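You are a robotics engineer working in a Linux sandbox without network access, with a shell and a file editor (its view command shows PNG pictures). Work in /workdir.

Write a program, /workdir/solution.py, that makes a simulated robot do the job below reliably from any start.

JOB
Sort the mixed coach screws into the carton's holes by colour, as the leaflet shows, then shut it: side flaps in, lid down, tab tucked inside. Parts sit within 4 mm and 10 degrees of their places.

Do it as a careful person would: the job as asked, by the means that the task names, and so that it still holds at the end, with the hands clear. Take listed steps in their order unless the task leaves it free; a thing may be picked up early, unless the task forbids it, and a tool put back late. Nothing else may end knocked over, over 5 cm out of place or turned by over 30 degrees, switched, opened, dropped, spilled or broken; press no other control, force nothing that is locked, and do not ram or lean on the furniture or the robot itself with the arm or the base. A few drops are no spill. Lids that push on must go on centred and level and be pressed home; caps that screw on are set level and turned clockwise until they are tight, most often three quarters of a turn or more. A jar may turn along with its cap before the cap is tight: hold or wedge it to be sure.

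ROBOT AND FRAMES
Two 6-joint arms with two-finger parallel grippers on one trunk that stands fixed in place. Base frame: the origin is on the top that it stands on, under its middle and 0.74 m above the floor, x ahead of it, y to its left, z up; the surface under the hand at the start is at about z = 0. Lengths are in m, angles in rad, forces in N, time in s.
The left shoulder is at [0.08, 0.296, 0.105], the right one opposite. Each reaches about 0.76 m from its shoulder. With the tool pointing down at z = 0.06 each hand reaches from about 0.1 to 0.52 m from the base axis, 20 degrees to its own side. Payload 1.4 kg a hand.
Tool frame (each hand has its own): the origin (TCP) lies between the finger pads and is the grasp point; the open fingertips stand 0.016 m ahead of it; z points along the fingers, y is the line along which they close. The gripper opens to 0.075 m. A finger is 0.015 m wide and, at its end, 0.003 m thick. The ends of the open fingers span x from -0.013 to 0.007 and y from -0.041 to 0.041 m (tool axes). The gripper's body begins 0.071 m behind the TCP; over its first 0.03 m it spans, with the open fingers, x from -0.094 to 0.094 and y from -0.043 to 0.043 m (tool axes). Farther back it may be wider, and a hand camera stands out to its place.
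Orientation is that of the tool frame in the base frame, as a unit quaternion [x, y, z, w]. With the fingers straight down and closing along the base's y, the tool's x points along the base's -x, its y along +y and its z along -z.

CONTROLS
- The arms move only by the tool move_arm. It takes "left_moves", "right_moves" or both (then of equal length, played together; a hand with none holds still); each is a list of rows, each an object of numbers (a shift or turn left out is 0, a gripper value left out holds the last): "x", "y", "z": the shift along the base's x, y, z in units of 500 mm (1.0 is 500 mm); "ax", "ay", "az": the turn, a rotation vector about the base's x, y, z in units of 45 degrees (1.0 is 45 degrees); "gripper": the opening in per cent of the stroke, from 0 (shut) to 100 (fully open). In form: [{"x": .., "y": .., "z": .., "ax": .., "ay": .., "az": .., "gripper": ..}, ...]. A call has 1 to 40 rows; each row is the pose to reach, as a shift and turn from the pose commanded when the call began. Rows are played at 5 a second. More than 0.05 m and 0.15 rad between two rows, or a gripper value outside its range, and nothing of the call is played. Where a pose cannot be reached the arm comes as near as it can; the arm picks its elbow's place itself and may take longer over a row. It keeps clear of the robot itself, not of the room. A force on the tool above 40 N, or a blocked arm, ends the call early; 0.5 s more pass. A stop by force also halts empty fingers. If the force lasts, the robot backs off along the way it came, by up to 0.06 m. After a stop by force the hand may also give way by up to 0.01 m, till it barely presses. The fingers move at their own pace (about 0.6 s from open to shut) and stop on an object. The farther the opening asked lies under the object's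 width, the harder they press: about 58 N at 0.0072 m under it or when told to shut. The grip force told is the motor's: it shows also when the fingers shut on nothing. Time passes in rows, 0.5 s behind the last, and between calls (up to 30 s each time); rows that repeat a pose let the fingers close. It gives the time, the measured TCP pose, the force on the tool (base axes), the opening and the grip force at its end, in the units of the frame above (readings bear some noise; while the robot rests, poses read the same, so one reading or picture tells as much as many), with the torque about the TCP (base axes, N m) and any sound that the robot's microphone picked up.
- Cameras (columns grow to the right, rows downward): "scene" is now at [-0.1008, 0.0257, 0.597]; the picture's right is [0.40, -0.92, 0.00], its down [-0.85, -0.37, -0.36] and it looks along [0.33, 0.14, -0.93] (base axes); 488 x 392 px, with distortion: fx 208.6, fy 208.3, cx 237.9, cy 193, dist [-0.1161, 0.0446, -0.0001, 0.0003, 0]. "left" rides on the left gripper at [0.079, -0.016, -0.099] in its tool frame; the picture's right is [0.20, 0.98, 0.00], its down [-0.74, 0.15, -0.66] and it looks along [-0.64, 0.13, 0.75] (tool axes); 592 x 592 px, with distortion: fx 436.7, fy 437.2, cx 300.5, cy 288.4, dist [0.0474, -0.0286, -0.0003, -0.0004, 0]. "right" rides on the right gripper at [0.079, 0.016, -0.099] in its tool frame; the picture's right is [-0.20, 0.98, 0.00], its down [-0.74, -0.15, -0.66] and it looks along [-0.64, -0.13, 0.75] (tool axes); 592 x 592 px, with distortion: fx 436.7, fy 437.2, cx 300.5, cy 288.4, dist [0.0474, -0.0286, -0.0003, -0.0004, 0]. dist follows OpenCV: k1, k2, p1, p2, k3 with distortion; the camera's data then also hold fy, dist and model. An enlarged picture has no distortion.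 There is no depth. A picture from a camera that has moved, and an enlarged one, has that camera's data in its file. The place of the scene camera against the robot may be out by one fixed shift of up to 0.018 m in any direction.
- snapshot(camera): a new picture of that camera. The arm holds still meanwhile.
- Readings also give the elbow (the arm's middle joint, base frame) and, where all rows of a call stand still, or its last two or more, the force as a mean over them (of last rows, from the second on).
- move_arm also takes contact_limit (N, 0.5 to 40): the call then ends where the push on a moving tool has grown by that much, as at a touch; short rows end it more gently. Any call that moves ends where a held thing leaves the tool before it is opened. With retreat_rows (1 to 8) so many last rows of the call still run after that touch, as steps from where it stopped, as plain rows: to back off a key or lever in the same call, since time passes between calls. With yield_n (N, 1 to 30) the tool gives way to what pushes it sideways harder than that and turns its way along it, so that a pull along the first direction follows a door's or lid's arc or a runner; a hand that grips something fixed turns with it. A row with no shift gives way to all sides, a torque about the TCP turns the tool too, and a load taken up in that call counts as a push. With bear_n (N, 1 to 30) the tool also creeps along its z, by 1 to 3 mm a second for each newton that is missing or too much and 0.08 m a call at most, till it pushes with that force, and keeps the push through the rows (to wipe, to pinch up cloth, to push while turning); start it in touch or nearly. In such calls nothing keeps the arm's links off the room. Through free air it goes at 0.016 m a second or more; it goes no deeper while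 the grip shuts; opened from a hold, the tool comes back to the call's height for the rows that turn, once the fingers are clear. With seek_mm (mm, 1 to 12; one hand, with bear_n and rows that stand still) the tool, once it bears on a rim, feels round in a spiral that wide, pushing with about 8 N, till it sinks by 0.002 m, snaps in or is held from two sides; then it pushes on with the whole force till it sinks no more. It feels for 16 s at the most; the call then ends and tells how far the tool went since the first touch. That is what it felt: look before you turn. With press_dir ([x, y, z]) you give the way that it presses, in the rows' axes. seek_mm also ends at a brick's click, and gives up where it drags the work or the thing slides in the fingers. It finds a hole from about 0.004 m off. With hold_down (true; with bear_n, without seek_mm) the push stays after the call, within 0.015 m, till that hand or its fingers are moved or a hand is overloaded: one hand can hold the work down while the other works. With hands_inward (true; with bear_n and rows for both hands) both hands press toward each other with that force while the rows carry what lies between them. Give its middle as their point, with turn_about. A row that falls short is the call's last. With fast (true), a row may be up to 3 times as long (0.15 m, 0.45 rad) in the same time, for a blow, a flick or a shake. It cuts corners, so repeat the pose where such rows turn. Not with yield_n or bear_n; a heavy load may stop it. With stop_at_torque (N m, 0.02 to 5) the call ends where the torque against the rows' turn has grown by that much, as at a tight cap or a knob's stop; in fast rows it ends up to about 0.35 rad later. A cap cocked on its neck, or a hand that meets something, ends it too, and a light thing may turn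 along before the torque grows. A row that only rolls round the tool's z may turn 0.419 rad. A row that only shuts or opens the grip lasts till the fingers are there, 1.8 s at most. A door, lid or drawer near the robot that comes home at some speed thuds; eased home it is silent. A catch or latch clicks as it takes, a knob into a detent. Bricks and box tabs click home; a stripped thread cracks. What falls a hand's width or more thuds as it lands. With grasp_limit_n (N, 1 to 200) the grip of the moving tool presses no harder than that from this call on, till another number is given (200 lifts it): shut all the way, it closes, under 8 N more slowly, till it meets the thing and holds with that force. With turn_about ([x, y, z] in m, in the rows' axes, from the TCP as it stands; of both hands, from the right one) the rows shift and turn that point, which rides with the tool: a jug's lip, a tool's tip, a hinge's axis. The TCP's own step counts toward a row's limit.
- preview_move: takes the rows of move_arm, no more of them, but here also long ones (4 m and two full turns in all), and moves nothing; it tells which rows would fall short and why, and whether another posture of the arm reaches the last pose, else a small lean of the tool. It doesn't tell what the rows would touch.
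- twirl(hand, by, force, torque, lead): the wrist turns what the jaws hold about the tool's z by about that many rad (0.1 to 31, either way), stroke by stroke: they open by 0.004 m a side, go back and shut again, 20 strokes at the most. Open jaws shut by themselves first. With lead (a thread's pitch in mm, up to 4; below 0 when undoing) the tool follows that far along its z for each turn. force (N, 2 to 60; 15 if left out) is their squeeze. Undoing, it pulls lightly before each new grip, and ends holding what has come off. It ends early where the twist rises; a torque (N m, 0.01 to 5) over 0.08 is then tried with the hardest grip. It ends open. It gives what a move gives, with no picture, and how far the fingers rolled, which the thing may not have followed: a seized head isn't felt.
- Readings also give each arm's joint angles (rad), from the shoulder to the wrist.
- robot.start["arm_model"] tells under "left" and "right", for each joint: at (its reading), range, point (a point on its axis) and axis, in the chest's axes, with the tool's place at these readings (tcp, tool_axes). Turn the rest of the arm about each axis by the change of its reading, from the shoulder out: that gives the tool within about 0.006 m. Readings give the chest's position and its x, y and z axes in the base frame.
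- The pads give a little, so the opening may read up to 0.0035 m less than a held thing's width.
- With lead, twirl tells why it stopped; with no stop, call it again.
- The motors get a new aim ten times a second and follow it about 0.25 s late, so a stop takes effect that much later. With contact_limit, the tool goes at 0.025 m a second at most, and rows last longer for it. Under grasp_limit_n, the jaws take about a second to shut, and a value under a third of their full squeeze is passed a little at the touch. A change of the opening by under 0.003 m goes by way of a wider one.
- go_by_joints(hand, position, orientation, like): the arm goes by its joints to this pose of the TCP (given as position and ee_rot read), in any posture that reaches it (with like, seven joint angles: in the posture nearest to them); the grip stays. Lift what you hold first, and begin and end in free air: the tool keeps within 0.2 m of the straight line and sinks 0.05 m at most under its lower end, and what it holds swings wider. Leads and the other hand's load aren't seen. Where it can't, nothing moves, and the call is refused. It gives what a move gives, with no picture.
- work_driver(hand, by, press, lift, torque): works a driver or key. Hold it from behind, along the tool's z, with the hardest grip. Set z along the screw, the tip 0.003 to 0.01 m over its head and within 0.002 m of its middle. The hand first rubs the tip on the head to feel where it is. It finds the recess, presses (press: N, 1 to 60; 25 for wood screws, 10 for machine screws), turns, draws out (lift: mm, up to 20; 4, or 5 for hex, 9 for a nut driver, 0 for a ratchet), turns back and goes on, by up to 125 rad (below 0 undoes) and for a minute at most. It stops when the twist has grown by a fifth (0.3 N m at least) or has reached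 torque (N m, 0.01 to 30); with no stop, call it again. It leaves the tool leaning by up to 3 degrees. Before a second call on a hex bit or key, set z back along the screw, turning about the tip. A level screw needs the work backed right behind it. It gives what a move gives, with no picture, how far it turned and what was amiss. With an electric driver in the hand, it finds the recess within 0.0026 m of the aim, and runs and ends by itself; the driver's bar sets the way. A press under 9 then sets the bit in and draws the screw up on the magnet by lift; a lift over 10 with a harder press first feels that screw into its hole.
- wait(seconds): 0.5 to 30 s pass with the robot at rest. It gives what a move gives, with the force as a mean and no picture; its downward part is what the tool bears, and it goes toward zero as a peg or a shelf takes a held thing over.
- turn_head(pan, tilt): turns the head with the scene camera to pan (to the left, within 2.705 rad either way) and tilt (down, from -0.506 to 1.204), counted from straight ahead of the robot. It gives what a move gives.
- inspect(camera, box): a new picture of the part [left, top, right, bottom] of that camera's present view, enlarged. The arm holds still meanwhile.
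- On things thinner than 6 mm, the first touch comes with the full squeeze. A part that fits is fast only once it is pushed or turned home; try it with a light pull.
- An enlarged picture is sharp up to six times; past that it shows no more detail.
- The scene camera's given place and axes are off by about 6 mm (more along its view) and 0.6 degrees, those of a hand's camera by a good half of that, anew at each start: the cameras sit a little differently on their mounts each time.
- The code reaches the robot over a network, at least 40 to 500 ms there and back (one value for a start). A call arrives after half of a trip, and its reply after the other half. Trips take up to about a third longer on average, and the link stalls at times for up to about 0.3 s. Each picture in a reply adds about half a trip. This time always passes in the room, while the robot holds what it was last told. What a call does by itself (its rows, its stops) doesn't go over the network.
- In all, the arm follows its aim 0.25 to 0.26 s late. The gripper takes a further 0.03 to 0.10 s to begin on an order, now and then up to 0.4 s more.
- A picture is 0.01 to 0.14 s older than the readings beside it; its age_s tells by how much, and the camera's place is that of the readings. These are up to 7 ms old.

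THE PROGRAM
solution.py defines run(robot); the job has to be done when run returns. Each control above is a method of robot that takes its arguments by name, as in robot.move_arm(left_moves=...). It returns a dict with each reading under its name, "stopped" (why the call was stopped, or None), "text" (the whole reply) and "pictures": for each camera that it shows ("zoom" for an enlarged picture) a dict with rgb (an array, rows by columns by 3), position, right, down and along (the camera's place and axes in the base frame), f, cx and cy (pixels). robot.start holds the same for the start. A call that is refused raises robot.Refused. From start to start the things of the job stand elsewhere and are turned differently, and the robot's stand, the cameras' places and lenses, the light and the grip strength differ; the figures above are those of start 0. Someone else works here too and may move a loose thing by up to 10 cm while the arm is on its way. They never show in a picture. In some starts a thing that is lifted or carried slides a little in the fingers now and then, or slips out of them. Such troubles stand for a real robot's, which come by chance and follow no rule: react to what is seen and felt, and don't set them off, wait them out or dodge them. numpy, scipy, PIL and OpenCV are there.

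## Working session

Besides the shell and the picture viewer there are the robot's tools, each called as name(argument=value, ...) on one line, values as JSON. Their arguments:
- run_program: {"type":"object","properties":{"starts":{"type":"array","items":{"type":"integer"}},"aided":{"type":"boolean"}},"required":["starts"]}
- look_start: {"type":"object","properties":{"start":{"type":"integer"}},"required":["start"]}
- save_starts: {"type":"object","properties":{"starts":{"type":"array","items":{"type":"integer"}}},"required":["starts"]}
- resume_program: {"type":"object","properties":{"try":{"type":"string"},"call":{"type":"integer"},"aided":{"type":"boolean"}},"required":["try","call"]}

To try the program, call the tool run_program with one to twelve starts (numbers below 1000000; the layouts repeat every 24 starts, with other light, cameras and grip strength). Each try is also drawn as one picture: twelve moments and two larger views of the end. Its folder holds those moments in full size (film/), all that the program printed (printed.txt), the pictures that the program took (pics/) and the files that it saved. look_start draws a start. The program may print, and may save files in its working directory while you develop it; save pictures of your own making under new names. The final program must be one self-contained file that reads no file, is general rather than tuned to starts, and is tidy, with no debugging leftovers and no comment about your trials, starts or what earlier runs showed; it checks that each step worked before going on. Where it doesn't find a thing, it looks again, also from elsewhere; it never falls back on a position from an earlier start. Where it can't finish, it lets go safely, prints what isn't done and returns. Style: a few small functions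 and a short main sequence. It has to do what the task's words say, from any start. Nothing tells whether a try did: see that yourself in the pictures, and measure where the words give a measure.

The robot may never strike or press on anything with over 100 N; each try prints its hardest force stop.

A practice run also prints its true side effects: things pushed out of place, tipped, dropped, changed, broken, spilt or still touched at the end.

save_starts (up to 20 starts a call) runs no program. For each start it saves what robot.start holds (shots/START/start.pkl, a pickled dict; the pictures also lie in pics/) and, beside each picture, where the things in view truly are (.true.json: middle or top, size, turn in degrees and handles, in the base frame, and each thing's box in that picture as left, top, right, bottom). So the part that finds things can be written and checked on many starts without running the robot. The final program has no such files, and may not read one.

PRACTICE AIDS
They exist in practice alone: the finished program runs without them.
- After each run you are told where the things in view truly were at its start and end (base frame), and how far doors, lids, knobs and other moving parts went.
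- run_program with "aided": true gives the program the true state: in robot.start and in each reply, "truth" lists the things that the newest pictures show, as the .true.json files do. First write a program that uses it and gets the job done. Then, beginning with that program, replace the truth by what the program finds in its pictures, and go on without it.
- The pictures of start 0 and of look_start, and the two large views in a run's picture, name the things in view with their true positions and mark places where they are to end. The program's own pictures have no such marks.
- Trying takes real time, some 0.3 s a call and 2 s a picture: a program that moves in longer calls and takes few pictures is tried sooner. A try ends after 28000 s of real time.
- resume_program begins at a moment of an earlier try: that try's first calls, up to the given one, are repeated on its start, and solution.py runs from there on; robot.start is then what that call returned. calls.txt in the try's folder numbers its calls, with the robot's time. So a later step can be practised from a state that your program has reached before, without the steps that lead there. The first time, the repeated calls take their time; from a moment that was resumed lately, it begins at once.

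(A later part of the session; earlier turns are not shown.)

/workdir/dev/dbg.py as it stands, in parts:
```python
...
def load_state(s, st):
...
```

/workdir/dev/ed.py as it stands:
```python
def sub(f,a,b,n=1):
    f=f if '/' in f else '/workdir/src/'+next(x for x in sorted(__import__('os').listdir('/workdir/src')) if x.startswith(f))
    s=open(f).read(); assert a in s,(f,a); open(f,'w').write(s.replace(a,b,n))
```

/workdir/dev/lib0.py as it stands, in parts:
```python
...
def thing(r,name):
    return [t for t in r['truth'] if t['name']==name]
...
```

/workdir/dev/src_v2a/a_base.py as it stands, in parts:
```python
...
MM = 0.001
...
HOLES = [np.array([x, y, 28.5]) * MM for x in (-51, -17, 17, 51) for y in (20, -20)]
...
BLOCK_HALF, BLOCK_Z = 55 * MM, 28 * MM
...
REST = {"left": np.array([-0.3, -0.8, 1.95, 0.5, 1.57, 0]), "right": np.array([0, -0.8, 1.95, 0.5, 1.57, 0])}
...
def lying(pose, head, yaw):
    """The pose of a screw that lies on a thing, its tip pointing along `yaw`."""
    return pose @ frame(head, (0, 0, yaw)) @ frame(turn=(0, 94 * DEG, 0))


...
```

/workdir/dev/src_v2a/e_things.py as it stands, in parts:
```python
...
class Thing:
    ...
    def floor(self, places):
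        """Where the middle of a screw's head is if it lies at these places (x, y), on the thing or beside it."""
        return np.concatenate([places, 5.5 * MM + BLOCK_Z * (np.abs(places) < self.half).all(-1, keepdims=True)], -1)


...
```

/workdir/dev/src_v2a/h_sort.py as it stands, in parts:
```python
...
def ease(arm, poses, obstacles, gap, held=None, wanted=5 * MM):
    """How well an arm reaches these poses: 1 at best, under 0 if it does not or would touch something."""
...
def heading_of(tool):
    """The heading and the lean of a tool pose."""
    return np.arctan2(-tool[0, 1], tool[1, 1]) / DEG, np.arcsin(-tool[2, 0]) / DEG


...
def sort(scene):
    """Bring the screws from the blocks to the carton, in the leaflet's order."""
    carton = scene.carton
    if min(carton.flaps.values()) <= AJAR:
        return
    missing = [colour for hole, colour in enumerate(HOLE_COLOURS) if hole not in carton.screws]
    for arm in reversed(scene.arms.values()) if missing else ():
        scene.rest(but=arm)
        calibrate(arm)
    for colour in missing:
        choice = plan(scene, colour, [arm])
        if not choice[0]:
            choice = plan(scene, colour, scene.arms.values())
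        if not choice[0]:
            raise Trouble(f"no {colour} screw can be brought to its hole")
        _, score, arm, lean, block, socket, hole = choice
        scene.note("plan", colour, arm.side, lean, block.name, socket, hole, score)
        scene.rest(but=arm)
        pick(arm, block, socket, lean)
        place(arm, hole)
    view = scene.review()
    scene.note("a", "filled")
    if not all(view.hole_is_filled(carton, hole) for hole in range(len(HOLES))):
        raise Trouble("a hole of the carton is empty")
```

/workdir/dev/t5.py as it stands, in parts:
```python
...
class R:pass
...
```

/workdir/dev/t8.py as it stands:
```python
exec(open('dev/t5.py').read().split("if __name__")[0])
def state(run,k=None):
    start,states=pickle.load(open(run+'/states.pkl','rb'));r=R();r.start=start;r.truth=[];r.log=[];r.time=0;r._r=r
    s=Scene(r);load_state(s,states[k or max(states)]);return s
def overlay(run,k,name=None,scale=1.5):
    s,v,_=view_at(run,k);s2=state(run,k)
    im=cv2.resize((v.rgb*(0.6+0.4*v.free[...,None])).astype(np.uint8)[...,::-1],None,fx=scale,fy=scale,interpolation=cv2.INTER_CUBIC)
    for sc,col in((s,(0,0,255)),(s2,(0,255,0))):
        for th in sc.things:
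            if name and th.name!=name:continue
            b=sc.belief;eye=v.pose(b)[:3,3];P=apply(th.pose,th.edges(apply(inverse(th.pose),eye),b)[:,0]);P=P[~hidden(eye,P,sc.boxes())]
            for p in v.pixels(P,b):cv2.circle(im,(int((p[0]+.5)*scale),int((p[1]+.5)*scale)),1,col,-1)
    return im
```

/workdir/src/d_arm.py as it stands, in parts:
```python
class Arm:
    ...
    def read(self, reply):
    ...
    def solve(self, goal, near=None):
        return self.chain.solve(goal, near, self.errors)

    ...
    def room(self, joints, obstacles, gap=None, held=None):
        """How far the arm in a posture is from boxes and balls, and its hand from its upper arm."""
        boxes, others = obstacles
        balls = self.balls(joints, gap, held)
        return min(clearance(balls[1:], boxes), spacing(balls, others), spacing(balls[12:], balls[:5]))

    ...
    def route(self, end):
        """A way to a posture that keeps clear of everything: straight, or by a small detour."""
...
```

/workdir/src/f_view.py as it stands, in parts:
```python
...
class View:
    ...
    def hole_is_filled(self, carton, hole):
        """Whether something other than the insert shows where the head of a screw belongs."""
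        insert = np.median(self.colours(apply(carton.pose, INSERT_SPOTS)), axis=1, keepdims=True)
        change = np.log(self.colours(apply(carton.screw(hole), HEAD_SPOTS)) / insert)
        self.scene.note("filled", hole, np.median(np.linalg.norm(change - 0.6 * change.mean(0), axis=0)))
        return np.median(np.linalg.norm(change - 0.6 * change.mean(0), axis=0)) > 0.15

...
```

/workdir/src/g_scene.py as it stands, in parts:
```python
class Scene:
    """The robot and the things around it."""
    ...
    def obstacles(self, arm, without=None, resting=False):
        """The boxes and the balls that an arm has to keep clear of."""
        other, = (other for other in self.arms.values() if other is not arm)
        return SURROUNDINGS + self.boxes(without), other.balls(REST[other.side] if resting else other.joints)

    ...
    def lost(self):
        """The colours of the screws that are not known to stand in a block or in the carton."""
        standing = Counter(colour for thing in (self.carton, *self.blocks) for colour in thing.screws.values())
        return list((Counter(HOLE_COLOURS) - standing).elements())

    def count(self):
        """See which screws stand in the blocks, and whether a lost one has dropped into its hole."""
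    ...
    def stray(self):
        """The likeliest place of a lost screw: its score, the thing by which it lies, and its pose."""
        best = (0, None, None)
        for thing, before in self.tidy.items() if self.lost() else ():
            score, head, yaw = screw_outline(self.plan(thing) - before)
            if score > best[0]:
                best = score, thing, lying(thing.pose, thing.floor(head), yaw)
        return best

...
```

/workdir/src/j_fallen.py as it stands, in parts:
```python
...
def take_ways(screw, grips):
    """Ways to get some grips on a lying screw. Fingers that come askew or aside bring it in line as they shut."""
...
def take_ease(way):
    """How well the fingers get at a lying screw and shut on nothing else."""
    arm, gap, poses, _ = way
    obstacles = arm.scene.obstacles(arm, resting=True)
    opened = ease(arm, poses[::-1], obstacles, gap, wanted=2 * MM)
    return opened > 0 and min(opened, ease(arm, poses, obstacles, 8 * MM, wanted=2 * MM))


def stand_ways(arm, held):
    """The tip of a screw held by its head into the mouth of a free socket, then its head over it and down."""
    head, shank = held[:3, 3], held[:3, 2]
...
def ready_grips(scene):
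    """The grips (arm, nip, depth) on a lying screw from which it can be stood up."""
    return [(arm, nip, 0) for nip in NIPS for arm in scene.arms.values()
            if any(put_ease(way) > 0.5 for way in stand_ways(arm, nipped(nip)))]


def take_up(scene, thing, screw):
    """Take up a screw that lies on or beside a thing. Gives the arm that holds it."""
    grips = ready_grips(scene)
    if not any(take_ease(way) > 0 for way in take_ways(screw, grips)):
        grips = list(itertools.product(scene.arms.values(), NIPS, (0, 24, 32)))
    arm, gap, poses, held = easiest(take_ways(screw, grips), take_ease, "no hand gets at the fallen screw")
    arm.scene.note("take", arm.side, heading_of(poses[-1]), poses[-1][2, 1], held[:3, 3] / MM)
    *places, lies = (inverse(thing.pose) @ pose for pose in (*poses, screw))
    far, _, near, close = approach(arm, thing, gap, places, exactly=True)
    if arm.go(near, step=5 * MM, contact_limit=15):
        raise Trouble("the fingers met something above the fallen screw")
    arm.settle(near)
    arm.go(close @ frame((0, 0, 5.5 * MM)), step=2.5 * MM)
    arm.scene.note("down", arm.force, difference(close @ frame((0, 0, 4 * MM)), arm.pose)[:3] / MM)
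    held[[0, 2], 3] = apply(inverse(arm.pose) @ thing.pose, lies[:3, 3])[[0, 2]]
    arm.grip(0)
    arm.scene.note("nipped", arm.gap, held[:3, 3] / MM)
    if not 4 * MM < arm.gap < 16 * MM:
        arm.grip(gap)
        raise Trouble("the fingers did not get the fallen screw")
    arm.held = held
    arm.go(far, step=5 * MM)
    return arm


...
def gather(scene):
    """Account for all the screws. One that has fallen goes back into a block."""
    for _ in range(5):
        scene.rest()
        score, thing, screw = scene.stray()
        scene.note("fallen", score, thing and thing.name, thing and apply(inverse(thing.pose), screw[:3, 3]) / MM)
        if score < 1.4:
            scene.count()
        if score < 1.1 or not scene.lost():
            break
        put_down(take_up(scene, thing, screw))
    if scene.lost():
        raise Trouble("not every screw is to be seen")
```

run_program(starts=[85,86,87,88], aided=true)

```text
start 85: the program ran to its end; ended at 729 s after 220 calls; force stops 0; side effects: none; picture: runs/050_start85/film.png
truly, at the start (base frame, m): coach screw carton middle [0.167, 0.109, 0.028], turned -95.0 degrees; yellow coach screw middle [0.292, 0.389, 0.029], turned -85.0 degrees; yellow coach screw middle [0.116, -0.137, 0.029], turned -112.0 degrees; yellow coach screw middle [0.181, -0.109, 0.029], turned -112.0 degrees; black coach screw middle [0.242, 0.384, 0.029], turned -85.0 degrees; black coach screw middle [0.162, -0.156, 0.029], turned -112.0 degrees; zinc coach screw middle [0.288, 0.438, 0.029], turned -85.0 degrees; zinc coach screw middle [0.135, -0.091, 0.029], turned -112.0 degrees; screw block middle [0.265, 0.411, 0.014], turned -85.0 degrees; left coach screw carton flap middle [0.174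, 0.195, 0.069], turned to 132.0 degrees (shut 0.0, open 200.0); leaflet middle [0.45, 0.407, 0.133], turned -90.0 degrees; coach screw carton tab middle [0.263, 0.101, 0.132], turned to 36.0 degrees (shut 5.0, open 100.0); coach screw carton lid middle [0.239, 0.103, 0.092], turned to 128.0 degrees (shut 0.0, open 200.0); right coach screw carton flap middle [0.161, 0.022, 0.068], turned to 138.0 degrees (shut 0.0, open 200.0); screw block middle [0.149, -0.123, 0.014], turned -112.0 degrees
truly, at the end (base frame, m): coach screw carton middle [0.169, 0.109, 0.028], turned -95.0 degrees; yellow coach screw middle [0.154, 0.161, 0.027], turned 145.0 degrees; yellow coach screw middle [0.194, 0.157, 0.027], turned -95.0 degrees; yellow coach screw middle [0.116, -0.137, 0.029], turned -112.0 degrees; yellow coach screw middle [0.171, -0.087, 0.032], turned -41.0 degrees; black coach screw middle [0.242, 0.384, 0.029], turned -85.0 degrees; black coach screw middle [0.162, -0.156, 0.029], turned -112.0 degrees; zinc coach screw middle [0.288, 0.438, 0.029], turned -85.0 degrees; zinc coach screw middle [0.135, -0.091, 0.029], turned -112.0 degrees; leaflet middle [0.45, 0.407, 0.133], turned -90.0 degrees; screw block middle [0.265, 0.411, 0.014], turned -85.0 degrees; coach screw carton tab middle [0.266, 0.1, 0.132], turned to 36.0 degrees (shut 5.0, open 100.0); left coach screw carton flap middle [0.177, 0.194, 0.069], turned to 132.0 degrees (shut 0.0, open 200.0); coach screw carton lid middle [0.241, 0.102, 0.091], turned to 128.3 degrees (shut 0.0, open 200.0); screw block middle [0.149, -0.123, 0.014], turned -112.0 degrees
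truly, parts that move: left coach screw carton flap turns from 0 (shut) to 200 (open) degrees: 132 at the start, 132 to 132 on the way, 132 at the end; coach screw carton tab turns from 5 (shut) to 100 (open) degrees: 36 at the start, 36 to 36 on the way, 36 at the end; coach screw carton lid turns from 0 (shut) to 200 (open) degrees: 128 at the start, 128 to 128.3 on the way, 128.3 at the end; right coach screw carton flap turns from 0 (shut) to 200 (open) degrees: 138 at the start, 138 to 138 on the way, 138 at the end
Looking things over again: the first block is not where it was.
Looking things over again: the carton is not where it was.
Looking things over again: the screw slipped out of the fingers.
Looking things over again: no hand gets at the fallen screw.
Looking things over again: no hand gets at the fallen screw.
Looking things over again: no hand gets at the fallen screw.
Looking things over again: no hand gets at the fallen screw.
Looking things over again: no hand gets at the fallen screw.
Looking things over again: no hand gets at the fallen screw.
Looking things over again: no hand gets at the fallen screw.
Looking things over again: no hand gets at the fallen screw.
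Looking things over again: no hand gets at the fallen screw.
Not done: the carton is not shut. Screws still to sort: yellow, yellow, black, black, zinc, zinc.

start 86: the program ran to its end; ended at 924 s after 413 calls; force stops 0; side effects: none; picture: runs/050_start86/film.png
truly, at the start (base frame, m): coach screw carton middle [0.124, 0.098, 0.028], turned -73.0 degrees; yellow coach screw middle [0.231, 0.326, 0.029], turned -114.0 degrees; yellow coach screw middle [0.256, 0.26, 0.029], turned -114.0 degrees; yellow coach screw middle [0.121, -0.112, 0.029], turned -94.0 degrees; yellow coach screw middle [0.175, -0.065, 0.029], turned -94.0 degrees; black coach screw middle [0.21, 0.28, 0.029], turned -114.0 degrees; black coach screw middle [0.171, -0.115, 0.029], turned -94.0 degrees; zinc coach screw middle [0.276, 0.305, 0.029], turned -114.0 degrees; zinc coach screw middle [0.125, -0.062, 0.029], turned -94.0 degrees; screw block middle [0.243, 0.293, 0.014], turned -114.0 degrees; leaflet middle [0.451, 0.341, 0.133], turned -90.0 degrees; coach screw carton tab middle [0.216, 0.126, 0.132], turned to 36.0 degrees (shut 5.0, open 100.0); coach screw carton lid middle [0.192, 0.119, 0.092], turned to 128.0 degrees (shut 0.0, open 200.0); left coach screw carton flap middle [0.098, 0.18, 0.069], turned to 132.0 degrees (shut 0.0, open 200.0); right coach screw carton flap middle [0.149, 0.014, 0.068], turned to 138.0 degrees (shut 0.0, open 200.0); screw block middle [0.148, -0.089, 0.014], turned -94.0 degrees
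truly, at the end (base frame, m): coach screw carton middle [0.127, 0.099, 0.028], turned -72.0 degrees; yellow coach screw middle [0.092, 0.141, 0.027], turned -133.0 degrees; yellow coach screw middle [0.131, 0.154, 0.027], turned 168.0 degrees; yellow coach screw middle [0.141, 0.121, 0.027], turned -11.0 degrees; yellow coach screw middle [0.103, 0.108, 0.027], turned 48.0 degrees; black coach screw middle [0.122, -0.088, 0.033], turned 175.0 degrees; black coach screw middle [0.152, 0.089, 0.027], turned -12.0 degrees; zinc coach screw middle [0.276, 0.306, 0.029], turned -114.0 degrees; zinc coach screw middle [0.125, -0.061, 0.029], turned -94.0 degrees; leaflet middle [0.451, 0.341, 0.133], turned -90.0 degrees; coach screw carton tab middle [0.227, 0.131, 0.126], turned to 37.0 degrees (shut 5.0, open 100.0); screw block middle [0.243, 0.293, 0.014], turned -114.0 degrees; coach screw carton lid middle [0.199, 0.122, 0.088], turned to 134.8 degrees (shut 0.0, open 200.0); left coach screw carton flap middle [0.101, 0.181, 0.069], turned to 132.0 degrees (shut 0.0, open 200.0)
truly, parts that move: coach screw carton tab turns from 5 (shut) to 100 (open) degrees: 36 at the start, 36 to 37 on the way, 37 at the end; coach screw carton lid turns from 0 (shut) to 200 (open) degrees: 128 at the start, 128 to 134.9 on the way, 134.8 at the end; left coach screw carton flap turns from 0 (shut) to 200 (open) degrees: 132 at the start, 132 to 132 on the way, 132 at the end; right coach screw carton flap turns from 0 (shut) to 200 (open) degrees: 138 at the start, 138 to 138 on the way, 138 at the end
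Looking things over again: the carton is not where it was.
Looking things over again: the fingers did not get the fallen screw.
Looking things over again: the fingers did not get the fallen screw.
Looking things over again: the fingers did not get the fallen screw.
Looking things over again: the fingers did not get the fallen screw.
Looking things over again: let go for practice.
Looking things over again: the right arm finds no free way.
Looking things over again: the right arm finds no free way.
Looking things over again: the right arm finds no free way.
Looking things over again: the right arm finds no free way.
Looking things over again: the right arm finds no free way.
Looking things over again: the right arm finds no free way.
Not done: the carton is not shut. Screws still to sort: black, zinc, zinc.

start 87: the program ran to its end; ended at 657 s after 335 calls; force stops 0; side effects: none; picture: runs/050_start87/film.png
truly, at the start (base frame, m): coach screw carton middle [0.178, 0.154, 0.028], turned -82.0 degrees; yellow coach screw middle [0.146, 0.476, 0.029], turned -98.0 degrees; yellow coach screw middle [0.188, 0.419, 0.029], turned -98.0 degrees; yellow coach screw middle [0.239, -0.072, 0.029], turned -72.0 degrees; yellow coach screw middle [0.271, -0.009, 0.029], turned -72.0 degrees; black coach screw middle [0.139, 0.426, 0.029], turned -98.0 degrees; black coach screw middle [0.286, -0.056, 0.029], turned -72.0 degrees; zinc coach screw middle [0.196, 0.469, 0.029], turned -98.0 degrees; zinc coach screw middle [0.223, -0.024, 0.029], turned -72.0 degrees; screw block middle [0.167, 0.448, 0.014], turned -98.0 degrees; leaflet middle [0.361, 0.335, 0.133], turned -94.0 degrees; left coach screw carton flap middle [0.165,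 0.239, 0.069], turned to 132.0 degrees (shut 0.0, open 200.0); screw block middle [0.255, -0.04, 0.014], turned -72.0 degrees; coach screw carton lid middle [0.25, 0.164, 0.091], turned to 129.3 degrees (shut 0.0, open 200.0); coach screw carton tab middle [0.274, 0.168, 0.131], turned to 31.6 degrees (shut 5.0, open 100.0); right coach screw carton flap middle [0.19, 0.067, 0.068], turned to 138.0 degrees (shut 0.0, open 200.0)
truly, at the end (base frame, m): coach screw carton middle [0.177, 0.151, 0.028], turned -82.0 degrees; yellow coach screw middle [0.15, 0.199, 0.027], turned -82.0 degrees; yellow coach screw middle [0.189, 0.205, 0.027], turned -82.0 degrees; yellow coach screw middle [0.195, 0.171, 0.027], turned -56.0 degrees; yellow coach screw middle [0.155, 0.165, 0.027], turned -22.0 degrees; black coach screw middle [0.139, 0.323, 0.005], turned -118.0 degrees; black coach screw middle [0.199, 0.137, 0.027], turned -22.0 degrees; zinc coach screw middle [0.196, 0.469, 0.029], turned -98.0 degrees; zinc coach screw middle [0.223, -0.024, 0.029], turned -72.0 degrees; leaflet middle [0.361, 0.335, 0.133], turned -94.0 degrees; coach screw carton tab middle [0.275, 0.165, 0.13], turned to 31.8 degrees (shut 5.0, open 100.0); coach screw carton lid middle [0.25, 0.162, 0.09], turned to 130.5 degrees (shut 0.0, open 200.0); left coach screw carton flap middle [0.165, 0.237, 0.069], turned to 132.0 degrees (shut 0.0, open 200.0); screw block middle [0.167, 0.447, 0.014], turned -98.0 degrees; screw block middle [0.255, -0.04, 0.014], turned -72.0 degrees; right coach screw carton flap middle [0.19, 0.064, 0.067], turned to 140.9 degrees (shut 0.0, open 200.0)
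truly, parts that move: left coach screw carton flap turns from 0 (shut) to 200 (open) degrees: 132 at the start, 132 to 132 on the way, 132 at the end; coach screw carton lid turns from 0 (shut) to 200 (open) degrees: 129.3 at the start, 129.3 to 130.5 on the way, 130.5 at the end; coach screw carton tab turns from 5 (shut) to 100 (open) degrees: 31.6 at the start, 31.6 to 31.8 on the way, 31.8 at the end; right coach screw carton flap turns from 0 (shut) to 200 (open) degrees: 138 at the start, 138 to 140.9 on the way, 140.9 at the end
Looking things over again: the second block is not where it was.
Looking things over again: the carton is not where it was.
Looking things over again: let go for practice.
Looking things over again: not every screw is to be seen.
Looking things over again: not every screw is to be seen.
Looking things over again: not every screw is to be seen.
Looking things over again: not every screw is to be seen.
Looking things over again: not every screw is to be seen.
Looking things over again: not every screw is to be seen.
Looking things over again: not every screw is to be seen.
Looking things over again: not every screw is to be seen.
Looking things over again: not every screw is to be seen.
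Not done: the carton is not shut. Screws still to sort: black, zinc, zinc.

start 88: the program ran to its end; ended at 1045 s after 513 calls; force stops 0; side effects: none; picture: runs/050_start88/film.png
truly, at the start (base frame, m): coach screw carton middle [0.2, 0.159, 0.028], turned -112.0 degrees; yellow coach screw middle [0.113, 0.461, 0.029], turned -59.0 degrees; yellow coach screw middle [0.181, 0.444, 0.029], turned -59.0 degrees; yellow coach screw middle [0.154, -0.15, 0.029], turned -105.0 degrees; yellow coach screw middle [0.215, -0.114, 0.029], turned -105.0 degrees; black coach screw middle [0.202, -0.162, 0.029], turned -105.0 degrees; zinc coach screw middle [0.156, 0.487, 0.029], turned -59.0 degrees; zinc coach screw middle [0.167, -0.101, 0.029], turned -105.0 degrees; screw block middle [0.147, 0.452, 0.014], turned -59.0 degrees; screw block middle [0.184, -0.132, 0.014], turned -105.0 degrees; leaflet middle [0.415, 0.398, 0.133], turned -88.0 degrees; left coach screw carton flap middle [0.232, 0.239, 0.069], turned to 132.0 degrees (shut 0.0, open 200.0); coach screw carton tab middle [0.289, 0.123, 0.132], turned to 36.0 degrees (shut 5.0, open 100.0); right coach screw carton flap middle [0.167, 0.078, 0.068], turned to 138.0 degrees (shut 0.0, open 200.0); coach screw carton lid middle [0.267, 0.132, 0.092], turned to 128.0 degrees (shut 0.0, open 200.0)
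truly, at the end (base frame, m): coach screw carton middle [0.203, 0.156, 0.028], turned -112.0 degrees; yellow coach screw middle [0.24, 0.196, 0.027], turned -111.0 degrees; yellow coach screw middle [0.257, 0.286, 0.005], turned -39.0 degrees; yellow coach screw middle [0.19, 0.178, 0.027], turned 8.0 degrees; yellow coach screw middle [0.227, 0.165, 0.027], turned 160.0 degrees; black coach screw middle [0.177, 0.148, 0.027], turned -136.0 degrees; black coach screw middle [0.214, 0.132, 0.027], turned 8.0 degrees; zinc coach screw middle [0.165, 0.115, 0.027], turned -172.0 degrees; zinc coach screw middle [0.203, 0.1, 0.027], turned 8.0 degrees; leaflet middle [0.415, 0.398, 0.133], turned -88.0 degrees; left coach screw carton flap middle [0.235, 0.237, 0.067], turned to 140.2 degrees (shut 0.0, open 200.0); coach screw carton tab middle [0.293, 0.12, 0.132], turned to 36.0 degrees (shut 5.0, open 100.0); coach screw carton lid middle [0.27, 0.129, 0.091], turned to 128.8 degrees (shut 0.0, open 200.0); screw block middle [0.147, 0.452, 0.014], turned -59.0 degrees; screw block middle [0.184, -0.132, 0.014], turned -105.0 degrees
truly, parts that move: left coach screw carton flap turns from 0 (shut) to 200 (open) degrees: 132 at the start, 132 to 148.2 on the way, 140.2 at the end; coach screw carton tab turns from 5 (shut) to 100 (open) degrees: 36 at the start, 36 to 36 on the way, 36 at the end; right coach screw carton flap turns from 0 (shut) to 200 (open) degrees: 138 at the start, 138 to 138.1 on the way, 138.1 at the end; coach screw carton lid turns from 0 (shut) to 200 (open) degrees: 128 at the start, 128 to 128.8 on the way, 128.8 at the end
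Looking things over again: the second block is not where it was.
Looking things over again: the screw slipped out of the fingers.
Looking things over again: not every screw is to be seen.
Looking things over again: not every screw is to be seen.
Looking things over again: the carton is not where it was.
Looking things over again: the screw slipped out of the fingers.
Looking things over again: let go for practice.
Looking things over again: a hole of the carton is empty.
Looking things over again: a hole of the carton is empty.
Looking things over again: a hole of the carton is empty.
Looking things over again: a hole of the carton is empty.
Looking things over again: a hole of the carton is empty.
Not done: the carton is not shut. Screws still to sort: none.
```

```bash
cd /workdir && cp dev/final_v1.py solution.py; for s in 85 88 86; do echo == $s; grep -v -e locate -e 'over hole' -e probe -e seated -e tips -e colours -e filled runs/050_start$s/notes.txt | cut -c1-140 | head -$([ $s = 85 ] && echo 24 || echo 44); done
```

```text
== 85
#13 t11 fallen 0 None None
#27 t59 plan yellow left 22 first block 3 0 2.43
#34 t75 gripped 0.0118 [-2.15  0.    6.59]
#46 t97 plan yellow left 22 first block 0 1 2.41 y[-51  20  27] t0 y1
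#46 t97 SHOVE first block 0.0723 1.76
#49 t104 TROUBLE the first block is not where it was
#56 t110 fallen 0 None None
#67 t153 plan yellow left 22 first block 0 1 2.41 y[-51  20  27] t0 y1
#78 t173 gripped 0.0122 [-1.42  0.    6.38]
#92 t200 plan yellow right 22 second block 1 2 0.341 y[-50 -19  27] t0 y0 y[-50  21  27] t0 y0
#101 t224 gripped 0.012 [-2.51  0.    5.87]
#102 t226 SHOVE carton 0.0853 3.33
#104 t234 TROUBLE the carton is not where it was
   STOP stopped in row 19 (right hand): the held thing left the tool; the commanded pose is now the measured one
   TEXT heard: thud, thud
#106 t241 TROUBLE the screw slipped out of the fingers
#116 t245 fallen 2.03 second block [98.  99.   5.5] y[ 214 -234    5] t86
#116 t245 take right [-94.4 -20.3] -0.0261 [ 0.  0. 12.]
#125 t298 down [-0.8 -0.8  1.8] [ 0.92 -0.52  0.07] y[ 216 -233    5] t86
#126 t300 nipped 0.0138 [ 0.4   0.   12.25] y[ 218 -232    5] t86
#127 t303 put second block 7 [105 55] [ 0.05 -0.18 -0.98]
#135 t323 loose 0.015 [ 176.9  -100.55   54.77] 10.9 y[ 173 -107   53] t25
#136 t327 stood 0.0149 [-0.2 -0.4  2.8] y[ 178 -107   47] t36
#142 t335 fallen 1.47 second block [-58.   13.    5.5] y[171 -87  32] t90
== 88
#13 t10 fallen 0 None None
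#27 t51 plan yellow left 22 second block 0 0 2.45
#38 t70 gripped 0.0121 [-2.3   0.    6.29]
#50 t88 plan yellow left 8 second block 3 1 2.36 y[-51  20  27] t0 y0
#50 t88 SHOVE second block 0.076 0.384
#53 t94 TROUBLE the second block is not where it was
#60 t100 fallen 0 None None
#71 t138 plan yellow left 8 second block 3 1 2.36 y[-51  20  27] t0 y0
#81 t153 gripped 0.0117 [-1.62  0.    6.46]
   STOP stopped in row 12 (left hand): the held thing left the tool; the commanded pose is now the measured one
   TEXT heard: thud
#84 t160 TROUBLE the screw slipped out of the fingers
#94 t165 fallen 0.869 carton [-150.    69.     5.5] y[257 286   5] t86
#97 t165 TROUBLE not every screw is to be seen
#106 t197 fallen 0.871 carton [-150.    69.     5.5] y[257 286   5] t86
#109 t197 TROUBLE not every screw is to be seen
#119 t229 fallen 0.783 carton [-113.    86.     5.5] y[257 286   5] t86
#132 t283 plan yellow right 22 first block 1 2 0.368 y[-51  20  27] t0 y0
#144 t305 gripped 0.0121 [-1.86  0.    6.48]
#145 t308 SHOVE carton 0.0539 4.96
#147 t311 TROUBLE the carton is not where it was
#156 t322 put first block 7 [-45 25] [ 0.04 -0.04 -1.  ]
   STOP stopped in row 12 (right hand): the held thing left the tool; the commanded pose is now the measured one
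   TEXT heard: thud, thud
#159 t346 TROUBLE the screw slipped out of the fingers
#169 t350 fallen 2.01 first block [119.   23.    5.5] y[257 286   5] t86 y[ 186 -236    5] t86
#169 t350 take right [-98 -5.29] -0.0261 [ 0.  0. 12.]
#180 t400 down [-0.9 -0.2  0.6] [-3.3   1.91 -0.7 ] y[257 286   5] t86 y[ 185 -232    5] t86
#181 t401 nipped 0.0138 [ 0.09  0.   11.32] y[257 286   5] t86 y[ 188 -233    5] t86
#182 t404 put first block 7 [-15 55] [-0.42  0.11 -0.9 ]
#189 t415 loose 0.0148 [ 226.09 -119.79   51.59] 26.1 y[257 286   5] t86 y[ 226 -114   50] t29
#190 t419 stood 0.0148 [ 1.  -1.6  1.6] y[257 286   5] t86 y[ 209 -106   43] t51
#196 t426 fallen 1.55 first block [-32.   38.   33.5] y[257 286   5] t86 y[ 215 -100   33] t86
#196 t426 take right [-35.1 -20] -2.28e-34 [ 0.  0. 12.]
#204 t451 down [1.2 0.1 1.6] [ 0.96  0.89 -0.02] y[257 286   5] t86 y[ 215 -100   33] t86
#205 t452 nipped 0.0135 [ 0.28  0.   12.07] y[257 286   5] t86 y[ 214 -100   33] t85
#206 t455 put first block 7 [-15 55] [-0.18  0.05 -0.98]
#216 t468 loose 0.0145 [ 221.27 -116.89   56.58] 11.1 y[257 286   5] t86 y[ 221 -116   58] t10
#217 t472 stood 0.0145 [0.9 0.2 0.7] y[257 286   5] t86 y[ 215 -115   33] t4
#223 t478 fallen 0.727 carton [-150.    69.     5.5] y[257 286   5] t86
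#234 t510 plan yellow right 22 first block 1 2 0.37 y[-51  20  27] t0 y0
#246 t532 gripped 0.0136 [-2.12  0.    6.5 ]
#260 t553 plan yellow right 22 first block 2 3 0.352 y[-52  20  27] t0 y1 y[-18  19  27] t5 y-28
#270 t569 gripped 0.012 [-2.26  0.    6.1 ]
== 86
#13 t8 fallen 0 None None
#27 t47 plan yellow left 8 second block 3 0 2.34
#38 t64 gripped 0.0118 [-1.98  0.    6.39]
#52 t84 plan yellow left 8 second block 0 1 2.32 y[-51  20  27] t0 y0
#52 t84 SHOVE second block 0.0417 2.27
#60 t97 gripped 0.0121 [-2.33  0.    6.32]
#74 t116 plan yellow right 22 first block 2 2 0.346 y[-50 -21  27] t1 y0 y[-50  20  27] t0 y1
#86 t136 gripped 0.0121 [-1.68  0.    6.1 ]
#87 t138 SHOVE carton 0.0741 1.82
#89 t143 TROUBLE the carton is not where it was
#96 t150 put first block 7 [-15 25] [ 0.05 -0.01 -1.  ]
#105 t179 loose 0.0129 [ 112.06 -112.84   55.75] 3.17 y[ 120 -111   56] t3
#106 t182 stood 0.0129 [ 1.  -0.7  0.6]
#112 t189 fallen 1.42 second block [50.  62.   5.5]
#112 t189 take left [-68.9 25] 0 [21.75  0.    1.86]
#123 t218 down [0.6 1.9 4.1] [ 0.38 -1.04  2.3 ]
#124 t220 nipped 0 [22.97  0.    1.9 ]
#125 t221 TROUBLE the fingers did not get the fallen screw
#136 t227 fallen 1.43 second block [50.  62.   5.5]
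#136 t227 take left [-69 -10] 0 [23.64  0.   16.17]
#147 t276 down [0.2 0.5 2. ] [ 0.72 -0.75  0.64]
#148 t277 nipped 0.0001 [24.8   0.   15.14]
#149 t278 TROUBLE the fingers did not get the fallen screw
#161 t287 fallen 1.5 second block [50.  63.   5.5]
#161 t287 take left [89.1 -5.29] 0.0261 [-31.88   0.     9.21]
#172 t334 down [0.4 1.5 1.2] [ 1.88 -0.4   1.14]
#173 t335 nipped 0 [-29.7    0.     8.43]
#174 t336 TROUBLE the fingers did not get the fallen screw
#186 t346 fallen 1.5 second block [50.  63.   5.5]
#186 t346 take left [-90.8 25.3] -0.0261 [21.75  0.    1.86]
#195 t393 down [-2.7  1.1  3.3] [1.49 1.77 2.17]
#196 t394 nipped 0 [18.78  0.    4.04]
#197 t395 TROUBLE the fingers did not get the fallen screw
#209 t404 fallen 1.4 second block [50.  62.   5.5]
#220 t452 plan yellow right 22 first block 2 2 0.347 y[-50 -21  27] t1 y0 y[-50  20  27] t0 y1
#230 t471 gripped 0.0115 [-1.8   0.    5.57]
#244 t490 plan yellow right 15 first block 1 3 0.302 y[-50 -20  27] t0 y0 y[-51  21  27] t0 y1 y[-17  20  27] t5 y1
#255 t505 gripped 0.0119 [-1.54  0.    6.78]
#269 t526 plan black right 22 first block 3 4 1.39 y[-50 -20  27] t0 y0 y[-51  21  27] t0 y1 y[-16  20  27] t5 y0 y[-17 -19  27] t1 y0
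#277 t540 gripped 0.0117 [-1.79  0.    5.76]
#291 t559 plan black left 22 second block 2 5 0.113 y[-51 -20  27] t0 y-1 y[-51  21  27] t0 y0 y[-17  20  27] t4 y1 y[-16 -20  27] t3 y0 b[1
#299 t573 gripped 0.0119 [-2.47  0.    6.44]
#300 t576 DROP at [230.7  253.13 182.34]
#301 t579 TROUBLE let go for practice
```

```bash
cd /workdir && python3 - <<'E'
import pickle
for run,rng in (('runs/050_start88',range(79,85)),('runs/050_start88',range(143,160)),('runs/050_start85',range(99,107))):
    start,log=pickle.load(open(run+'/log.pkl','rb'));print(run)
    for k in rng:
        n,kw,r=log[k-1]
        if n!='move_arm':continue
        side=[x for x in ('left','right') if x+'_moves' in kw][0]
        print(k,side,len(kw[side+'_moves']),{a:b for a,b in kw.items() if 'moves' not in a},kw[side+'_moves'][-1].get('gripper'),r['time'],r[side+'_finger_gap'],r[side+'_finger_force'],r[side+'_position'],(r['stopped'] or '')[:30])
E
```

```text
runs/050_start88
79 left 1 {} None 150.5 0.0282 0.0 [0.1767, 0.4432, 0.0555] 
80 left 1 {} None 151.4 0.0282 0.1 [0.1773, 0.4436, 0.0572] 
81 left 2 {'grasp_limit_n': 200} 0.0 152.7 0.0117 49.6 [0.1777, 0.4432, 0.057] 
82 left 9 {} None 155.2 0.0117 50.0 [0.1781, 0.4436, 0.1215] 
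83 left 12 {} None 158.9 0.0 38.3 [0.237, 0.1932, 0.1462] stopped in row 12 (left hand):
84 left 2 {'grasp_limit_n': 200} 17.333333333333336 160.2 0.0129 0.0 [0.237, 0.1933, 0.1465] 
runs/050_start88
143 right 1 {} None 304.1 0.028 0.0 [0.2141, -0.1192, 0.0541] 
144 right 2 {'grasp_limit_n': 200} 0.0 305.4 0.0121 50.2 [0.2147, -0.1197, 0.0544] 
145 right 9 {} None 307.9 0.0121 50.0 [0.2142, -0.1193, 0.1173] 
146 right 11 {} None 311.2 0.0121 49.4 [0.1984, 0.0777, 0.1242] 
148 right 18 {} None 317.1 0.0121 49.9 [0.3254, -0.2961, 0.3793] 
149 left 5 {} None 318.8 0.0129 0.1 [0.32, 0.2485, 0.3811] 
150 left 5 {} None 320.6 0.0129 0.1 [0.3148, 0.3768, 0.3756] 
157 right 2 {'grasp_limit_n': 200} None 341.3 0.0121 49.8 [0.3256, -0.2962, 0.379] 
158 right 16 {} None 344.4 0.0 37.6 [0.2637, -0.1469, 0.1967] stopped in row 12 (right hand)
159 right 2 {'grasp_limit_n': 200} 17.333333333333336 345.7 0.0129 0.0 [0.2636, -0.1471, 0.1967] 
runs/050_start85
99 right 5 {'contact_limit': 15} None 220.6 0.0277 0.0 [0.1836, -0.1128, 0.0558] 
100 right 1 {} None 221.7 0.0277 0.0 [0.1833, -0.1131, 0.0545] 
101 right 2 {'grasp_limit_n': 200} 0.0 223.6 0.012 57.7 [0.1836, -0.1132, 0.0538] 
102 right 9 {} None 226.4 0.0119 58.2 [0.1849, -0.1137, 0.1166] 
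103 right 25 {} None 233.5 0.0119 57.8 [0.1053, 0.0629, 0.1269] 
105 right 20 {} None 239.8 0.0 44.5 [0.3353, -0.2474, 0.3885] stopped in row 19 (right hand)
106 right 2 {'grasp_limit_n': 200} 17.333333333333336 241.3 0.013 0.1 [0.3359, -0.2473, 0.3878] 
```

```bash
cd /workdir && grep -e filled -e TROUBLE runs/050_start88/notes.txt | cut -c1-70 | head -12; echo; sed -n '/DROP/,$p' runs/050_start86/notes.txt | grep -v -e locate -e colours | cut -c1-120 | head -30; cat dev/zs.py | head -20
```

```text
#53 t94 TROUBLE the second block is not where it was
#84 t160 TROUBLE the screw slipped out of the fingers
#97 t165 filled 1 0.0921
#97 t165 filled 2 0.0292
#97 t165 filled 3 0.0221
#97 t165 TROUBLE not every screw is to be seen
#109 t197 filled 1 0.0901
#109 t197 filled 2 0.0294
#109 t197 filled 3 0.0222
#109 t197 TROUBLE not every screw is to be seen
#122 t229 filled 1 0.162
#122 t229 filled 2 0.0289

#300 t576 DROP at [230.7  253.13 182.34]
#301 t579 TROUBLE let go for practice
#311 t582 fallen 1.77 second block [ 43.  -21.   33.5] b[224 259  33] t86
#311 t582 take left [-9.06 -10] 0 [ 0.  0. 12.]
#319 t624 down [ 2.3 -0.9  2.6] [ 0.96 -0.1  -0.51] b[224 259  33] t86
#320 t626 nipped 0.0133 [ 1.09  0.   11.66] b[225 259  33] t85
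#321 t628 put first block 3 [-4.07 -10] [ 1.   -0.07 -0.07]
#330 t645 loose 0.0143 [116.53 -89.53  43.92] 85.8 b[121 -88  45] t85
#331 t646 stood 0.0143 [-0.4  0.   0.7] b[121 -88  37] t85
#337 t654 fallen 1.84 first block [  0.  -46.   33.5] b[122 -88  33] t86
#337 t654 take right [-162 -30.3] -0.0261 [ 0.  0. 12.]
#340 t670 TROUBLE the right arm finds no free way
#350 t680 fallen 1.82 first block [ -0.  -46.   33.5] b[122 -88  33] t86
#350 t680 take right [-162 -30.3] -0.0261 [ 0.  0. 12.]
#353 t712 TROUBLE the right arm finds no free way
#364 t723 fallen 1.88 first block [  0.  -45.   33.5] b[122 -88  33] t86
#364 t723 take right [-162 -30.3] -0.0261 [ 0.  0. 12.]
#368 t758 TROUBLE the right arm finds no free way
#380 t771 fallen 1.87 first block [  0.  -46.   33.5] b[122 -88  33] t86
#380 t771 take right [-162 -30.3] -0.0261 [ 0.  0. 12.]
#384 t810 TROUBLE the right arm finds no free way
#396 t823 fallen 1.85 first block [  0.  -46.   33.5] b[122 -88  33] t86
#396 t823 take right [-162 -30.3] -0.0261 [ 0.  0. 12.]
#399 t864 TROUBLE the right arm finds no free way
#409 t874 fallen 1.89 first block [ -0.  -46.   33.5] b[122 -88  33] t86
#409 t874 take right [-162 -30.3] -0.0261 [ 0.  0. 12.]
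#412 t915 TROUBLE the right arm finds no free way
real 1315 s cpu 441
# montage of pictures by call number: zs.py run:call ...
exec(open('dev/t8.py').read())
from PIL import Image
ims=[]
for a in sys.argv[1:]:
    run,k=a.split(':');run=glob.glob('runs/'+run+'*')[0]
    _,log=pickle.load(open(run+'/log.pkl','rb'));_,st=pickle.load(open(run+'/states.pkl','rb'));k=int(k)-min(st)
    while not log[k-1][2].get('pictures'):k-=1
    ims.append(cv2.resize(list(log[k-1][2]['pictures'].values())[0]['rgb'],(488,392)))
while len(ims)%3:ims.append(ims[0]*0)
Image.fromarray(np.vstack([np.hstack(ims[i:i+3]) for i in range(0,len(ims),3)])).save('/tmp/a.png')
```

```bash
cd /workdir && cat runs/039_*/notes.txt runs/047_*/notes.txt runs/048_*/notes.txt runs/050_*/notes.txt| grep -E 'filled [0-9]' | awk '{print $5}' | sort -g | python3 -c "
import sys,numpy as np
v=np.array([float(x) for x in sys.stdin]);print(len(v),np.histogram(v,[0,.05,.08,.1,.12,.15,.17,.2,.25,.3,.4,2])[0])"
cat > /tmp/r.py <<'E'
exec(open('dev/t5.py').read().split("if __name__")[0])
run='runs/050_start86'
start,states=pickle.load(open(run+'/states.pkl','rb'))
r=R();r.start=start;r.truth=[];r.log=[];r.time=0;r._r=r;s=Scene(r);load_state(s,states[340]);a=s.arms['right'];b=s.blocks[0]
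screw=lying(b.pose,np.array([0,-.046,.0335]),np.pi/2)
g=ready_grips(s);print([(x[0].side,x[1]) for x in g])
w=[(round(take_ease(w),2),w) for w in take_ways(screw,g)];w=[x for x in w if x[0]>0];print([(x[0],np.round(heading_of(x[1][2][0]))) for x in w])
end=a.solve(w[0][1][2][0]);print(a.joints,end)
ob=s.obstacles(a)
print([round(a.room(j,ob)*1000) for j in np.linspace(a.joints,end,20)])
print([round(a.room(j,ob)*1000) for j in np.linspace(REST['right'],end,20)])
a.joints=REST['right']
try: print(len(a.route(end)))
except Trouble as t: print(t)
E
python3 /tmp/r.py
```

```text
199 [32 11  6  4  0  1  1  4 13 30 97]
[('left', (180, -20)), ('right', (180, -20)), ('left', (180, -30)), ('right', (180, -30)), ('left', (180, -5)), ('right', (180, -5)), ('left', (0, 40)), ('right', (0, 40))]Traceback (most recent call last):
  File "/tmp/r.py", line 7, in <module>
    w=[(round(take_ease(w),2),w) for w in take_ways(screw,g)];w=[x for x in w if x[0]>0];print([(x[0],np.round(heading_of(x[1][2][0]))) for x in w])
        ~~~~~^^^^^^^^^^^^^^^^
TypeError: type numpy.bool doesn't define __round__ method
```

```bash
cd /workdir && sed -i 's/round(take_ease(w),2)/round(float(take_ease(w)),2)/; s/;print(\[(x\[0\].side,x\[1\]) for x in g\])//' /tmp/r.py && python3 /tmp/r.py
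```

```text
[(1.0, array([-162.,  -30.])), (1.0, array([-162.,  -30.])), (1.0, array([-162.,  -30.]))]
[ 0.97 -0.17  1.96  1.36  1.19 -1.61] [ 2.13 -0.24  2.34  1.15  2.06 -1.29]
[60, 60, 56, 50, 45, 41, 32, 23, 17, -1, -18, -35, -38, -33, -27, -18, -3, 13, 29, 41]
[40, 42, 43, 42, 29, 18, 9, 3, -1, -3, -3, -1, 3, 9, -12, -26, -21, -10, 16, 41]
the right arm finds no free way
```

```bash
cd /workdir && python3 - <<'E'
exec(open('/workdir/dev/ed.py').read())
sub('g','''                best = score, thing, lying(thing.pose, thing.floor(head), yaw)
''','''                height = thing.floor(head + 12 * MM * np.array([np.cos(yaw), np.sin(yaw)]))[2]
                best = score, thing, lying(thing.pose, (*head, height), yaw)
''')
sub('j','''        if score < 1.4:
            scene.count()
''','''        if score < 1.4 or screw[2, 3] < BLOCK_Z:  # one that lies on a thing might be counted as standing
            scene.count()
''')
sub('j','''    opened = ease(arm, poses[::-1], obstacles, gap, wanted=2 * MM)
    return opened > 0 and min(opened, ease(arm, poses, obstacles, 8 * MM, wanted=2 * MM))
''','''    opened = ease(arm, poses[::-1], obstacles, gap, wanted=2 * MM)
    if opened <= 0:
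        return opened
    ahead = (2 - abs(arm.solve(poses[0])[0])) / 0.4  # an arm that reaches backwards finds no free way there
    return min(opened, ahead, ease(arm, poses, obstacles, 8 * MM, wanted=2 * MM))
''')
sub('j','if not any(take_ease(way) > 0 for way in take_ways(screw, grips)):','if not any(take_ease(way) > 0.15 for way in take_ways(screw, grips)):')
sub('h','''    if not all(view.hole_is_filled(carton, hole) for hole in range(len(HOLES))):
''','''    carton.screws = {hole: colour for hole, colour in carton.screws.items() if view.hole_is_filled(carton, hole)}
    if scene.lost():
''')
E
cat dev/x6.py; sed -n 1,30p dev/t21.py | cut -c1-200
```

```text
ATTEMPTS = 14
_place, RNG = place, []
def place(arm, *a):
    if not RNG: RNG.append(np.random.default_rng(int(abs(arm.scene.robot.start['left_ft_force'][0]) * 1000 + arm.scene.robot.start['left_position'][0] * 1e5)))
    DROP['rows'] = int(RNG[0].integers(0, 17)) if RNG[0].random() < 0.45 and len(RNG) < 5 else None
    if DROP['rows'] is not None: RNG.append(0)
    _place(arm, *a); DROP['rows'] = None
def shut(scene): pass
_note0 = Scene.note
def _note1(s, *words):
    if words[0] == 'locate' and words[3] > 40 and words[4] > 0.7: return
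    if words[0] in ('fallen', 'nipped', 'loose', 'stood', 'down'):
        words += tuple('%s%s t%s' % (t['name'][0], (np.array(t['centre']) * 1000).round().astype(int), t.get('tilt')) for t in s.robot.truth if t['name'].endswith('coach screw') and (t.get('tilt', 0) > 10 or t['centre'][2] > .032))
    _note0(s, *words)
Scene.note = _note1
_gather, FAILS = gather, []
def gather(scene):
    if len(FAILS) >= 2: raise SystemError('enough')
    try: _gather(scene); FAILS.clear()
    except Trouble: FAILS.append(1); raise
# coverage of the whole recovery chain on random lying screws
exec(open('dev/t2.py').read().split("if __name__")[0])
res={}
for n in map(int,sys.argv[1:]):
    rng=np.random.default_rng(n)
    for i in range(3):
        s=layout(n);k=rng.integers(0,8);s.carton.screws={h:'y' for h in range(k)};kind=('in','out','block')[i]
        for _ in range(k+1):
            full=[(b,q) for b in s.blocks for q in b.screws]
            if full:b,q=full[rng.integers(len(full))];del b.screws[q]
        th=s.blocks[rng.integers(len(s.blocks))] if kind=='block' else s.carton
        while True:
            head=rng.uniform((-75,-45),(75,45))*MM if kind=='in' else rng.uniform((-160,-70),(160,90))*MM if kind=='out' else rng.uniform(-70,70,2)*MM
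            if kind=='out' and (np.abs(head)<s.carton.half).all():continue
            screw=lying(th.pose,th.floor(head),rng.uniform(0,6.28))
            if clearance(placed(screw,SCREW_BALLS*(1,1,1,0.65)),s.boxes())>0:break
        t0=time.time();ready=ready_grips(s);t1=time.time()-t0;r=''
        try:
            for _ in range(3):
                grips=ready
                if not any(take_ease(w)>0 for w in take_ways(screw,grips)):grips=list(itertools.product(s.arms.values(),NIPS,(0,24,32)))
                arm,gap,poses,held=easiest(take_ways(screw,grips),take_ease,'T');r+='t'
                _,_,b,poses=easiest(itertools.chain(stand_ways(arm,held),lay_ways(arm,held)),put_ease,'P')
                if len(poses)>3:r+='S';break
                r+='l';screw=raised(poses[-1],-2*MM)@held
        except Trouble as e:r+=str(e)+'!'
        res.setdefault(kind,[]).append(r)
        print(n,kind,k,r,'ready',''.join('%s%d'%(a.side[0],NIPS.index(p)) for a,p,_ in ready),'%.0f/%.0fs'%(t1,time.time()-t0),end=' | ',flush=True)
print();print({k:Counter(v) for k,v in res.items()})
```

```bash
cd /workdir && cat dev/t23.py | cut -c1-220; grep -e fallen -e DROP runs/050_start87/notes.txt | cut -c1-110 | head -12
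```

```text
# stray scores with and without filling the reference's gaps
exec(open('dev/t8.py').read().split("def state")[0]);Scene.note=lambda *a:None
import re
def fill(p):
    idx=ndimage.distance_transform_edt(np.isnan(p[0]),return_distances=False,return_indices=True)
    return p[:,idx[0],idx[1]]
for run in sys.argv[1:]:
    run=glob.glob('runs/'+run+'*')[0];_,log=pickle.load(open(run+'/log.pkl','rb'));start,states=pickle.load(open(run+'/states.pkl','rb'))
    r=R();r.start=start;r.truth=[];r.log=[];r.time=0;r._r=r;s=Scene(r)
    def plans(k):
        out=[]
        for i,th in enumerate((s.carton,*s.blocks)):
            load_state(s,states[k-3+i]);out.append(View(s,log[k-3+i][2]['pictures']['zoom']).plan(th))
        return out
    L=[l for l in open(run+'/notes.txt') if ' fallen ' in l and 'TROUBLE' not in l]
    ref=plans(int(L[0].split()[0][1:])+5);o=[]
    for l in L[1:]:
        k=int(l.split()[0][1:])
        if 'None' in l:continue
        new=plans(k);m=re.search(r'[ybz]\[([^\]]*)\] t(\d+)',l);true=np.array(m.group(1).split(),float)[:2]*MM if m else None;row=[]
        for f in (lambda p:p,fill):
            sc,head,yaw,th=max(((*screw_outline(n-f(b)),th) for n,b,th in zip(new,ref,(s.carton,*s.blocks))),key=lambda x:x[0])
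            c=apply(lying(th.pose,th.floor(head),yaw),(0,0,.02))[:2]
            row.append('%.2f%s'%(sc,'' if true is None else '+' if np.linalg.norm(c-true)<.014 else '-'))
        o.append('>'.join(row))
    print(run[5:],' '.join(o),flush=True);del log,states
#13 t9 fallen 0 None None
#56 t91 fallen 0 None None
#126 t234 fallen 0.556 carton [-133.  -113.     5.5]
#219 t385 DROP at [164.7  403.33 174.99]
#230 t394 fallen 0.589 carton [-131.  -107.     5.5] b[139 323   5] t86
#242 t424 fallen 0.601 carton [-131.  -107.     5.5] b[139 323   5] t86
#255 t454 fallen 0.619 carton [-139.  -120.     5.5] b[139 323   5] t86
#268 t488 fallen 0.671 carton [-131.  -107.     5.5] b[139 323   5] t86
#281 t520 fallen 0.574 carton [-131.  -107.     5.5] b[139 323   5] t86
#293 t550 fallen 0.566 carton [-131.  -107.     5.5] b[139 323   5] t86
#306 t579 fallen 0.61 carton [-139.  -120.     5.5] b[139 323   5] t86
#319 t607 fallen 0.691 carton [-131.  -107.     5.5] b[139 323   5] t86
```

```bash
cd /workdir && timeout 400 python3 dev/t23.py 050_start87; python3 dev/zs.py 050_start87:228 050_start87:253 050_start87:266 050_start87:230 050_start87:255 050_start87:268
```

```text
050_start87 0.56>0.68 0.59->0.68- 0.60->0.73- 0.62->1.01- 0.67->0.67- 0.57->0.66- 0.57->0.70- 0.61->1.08- 0.69->0.69- 0.59->0.59-
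```

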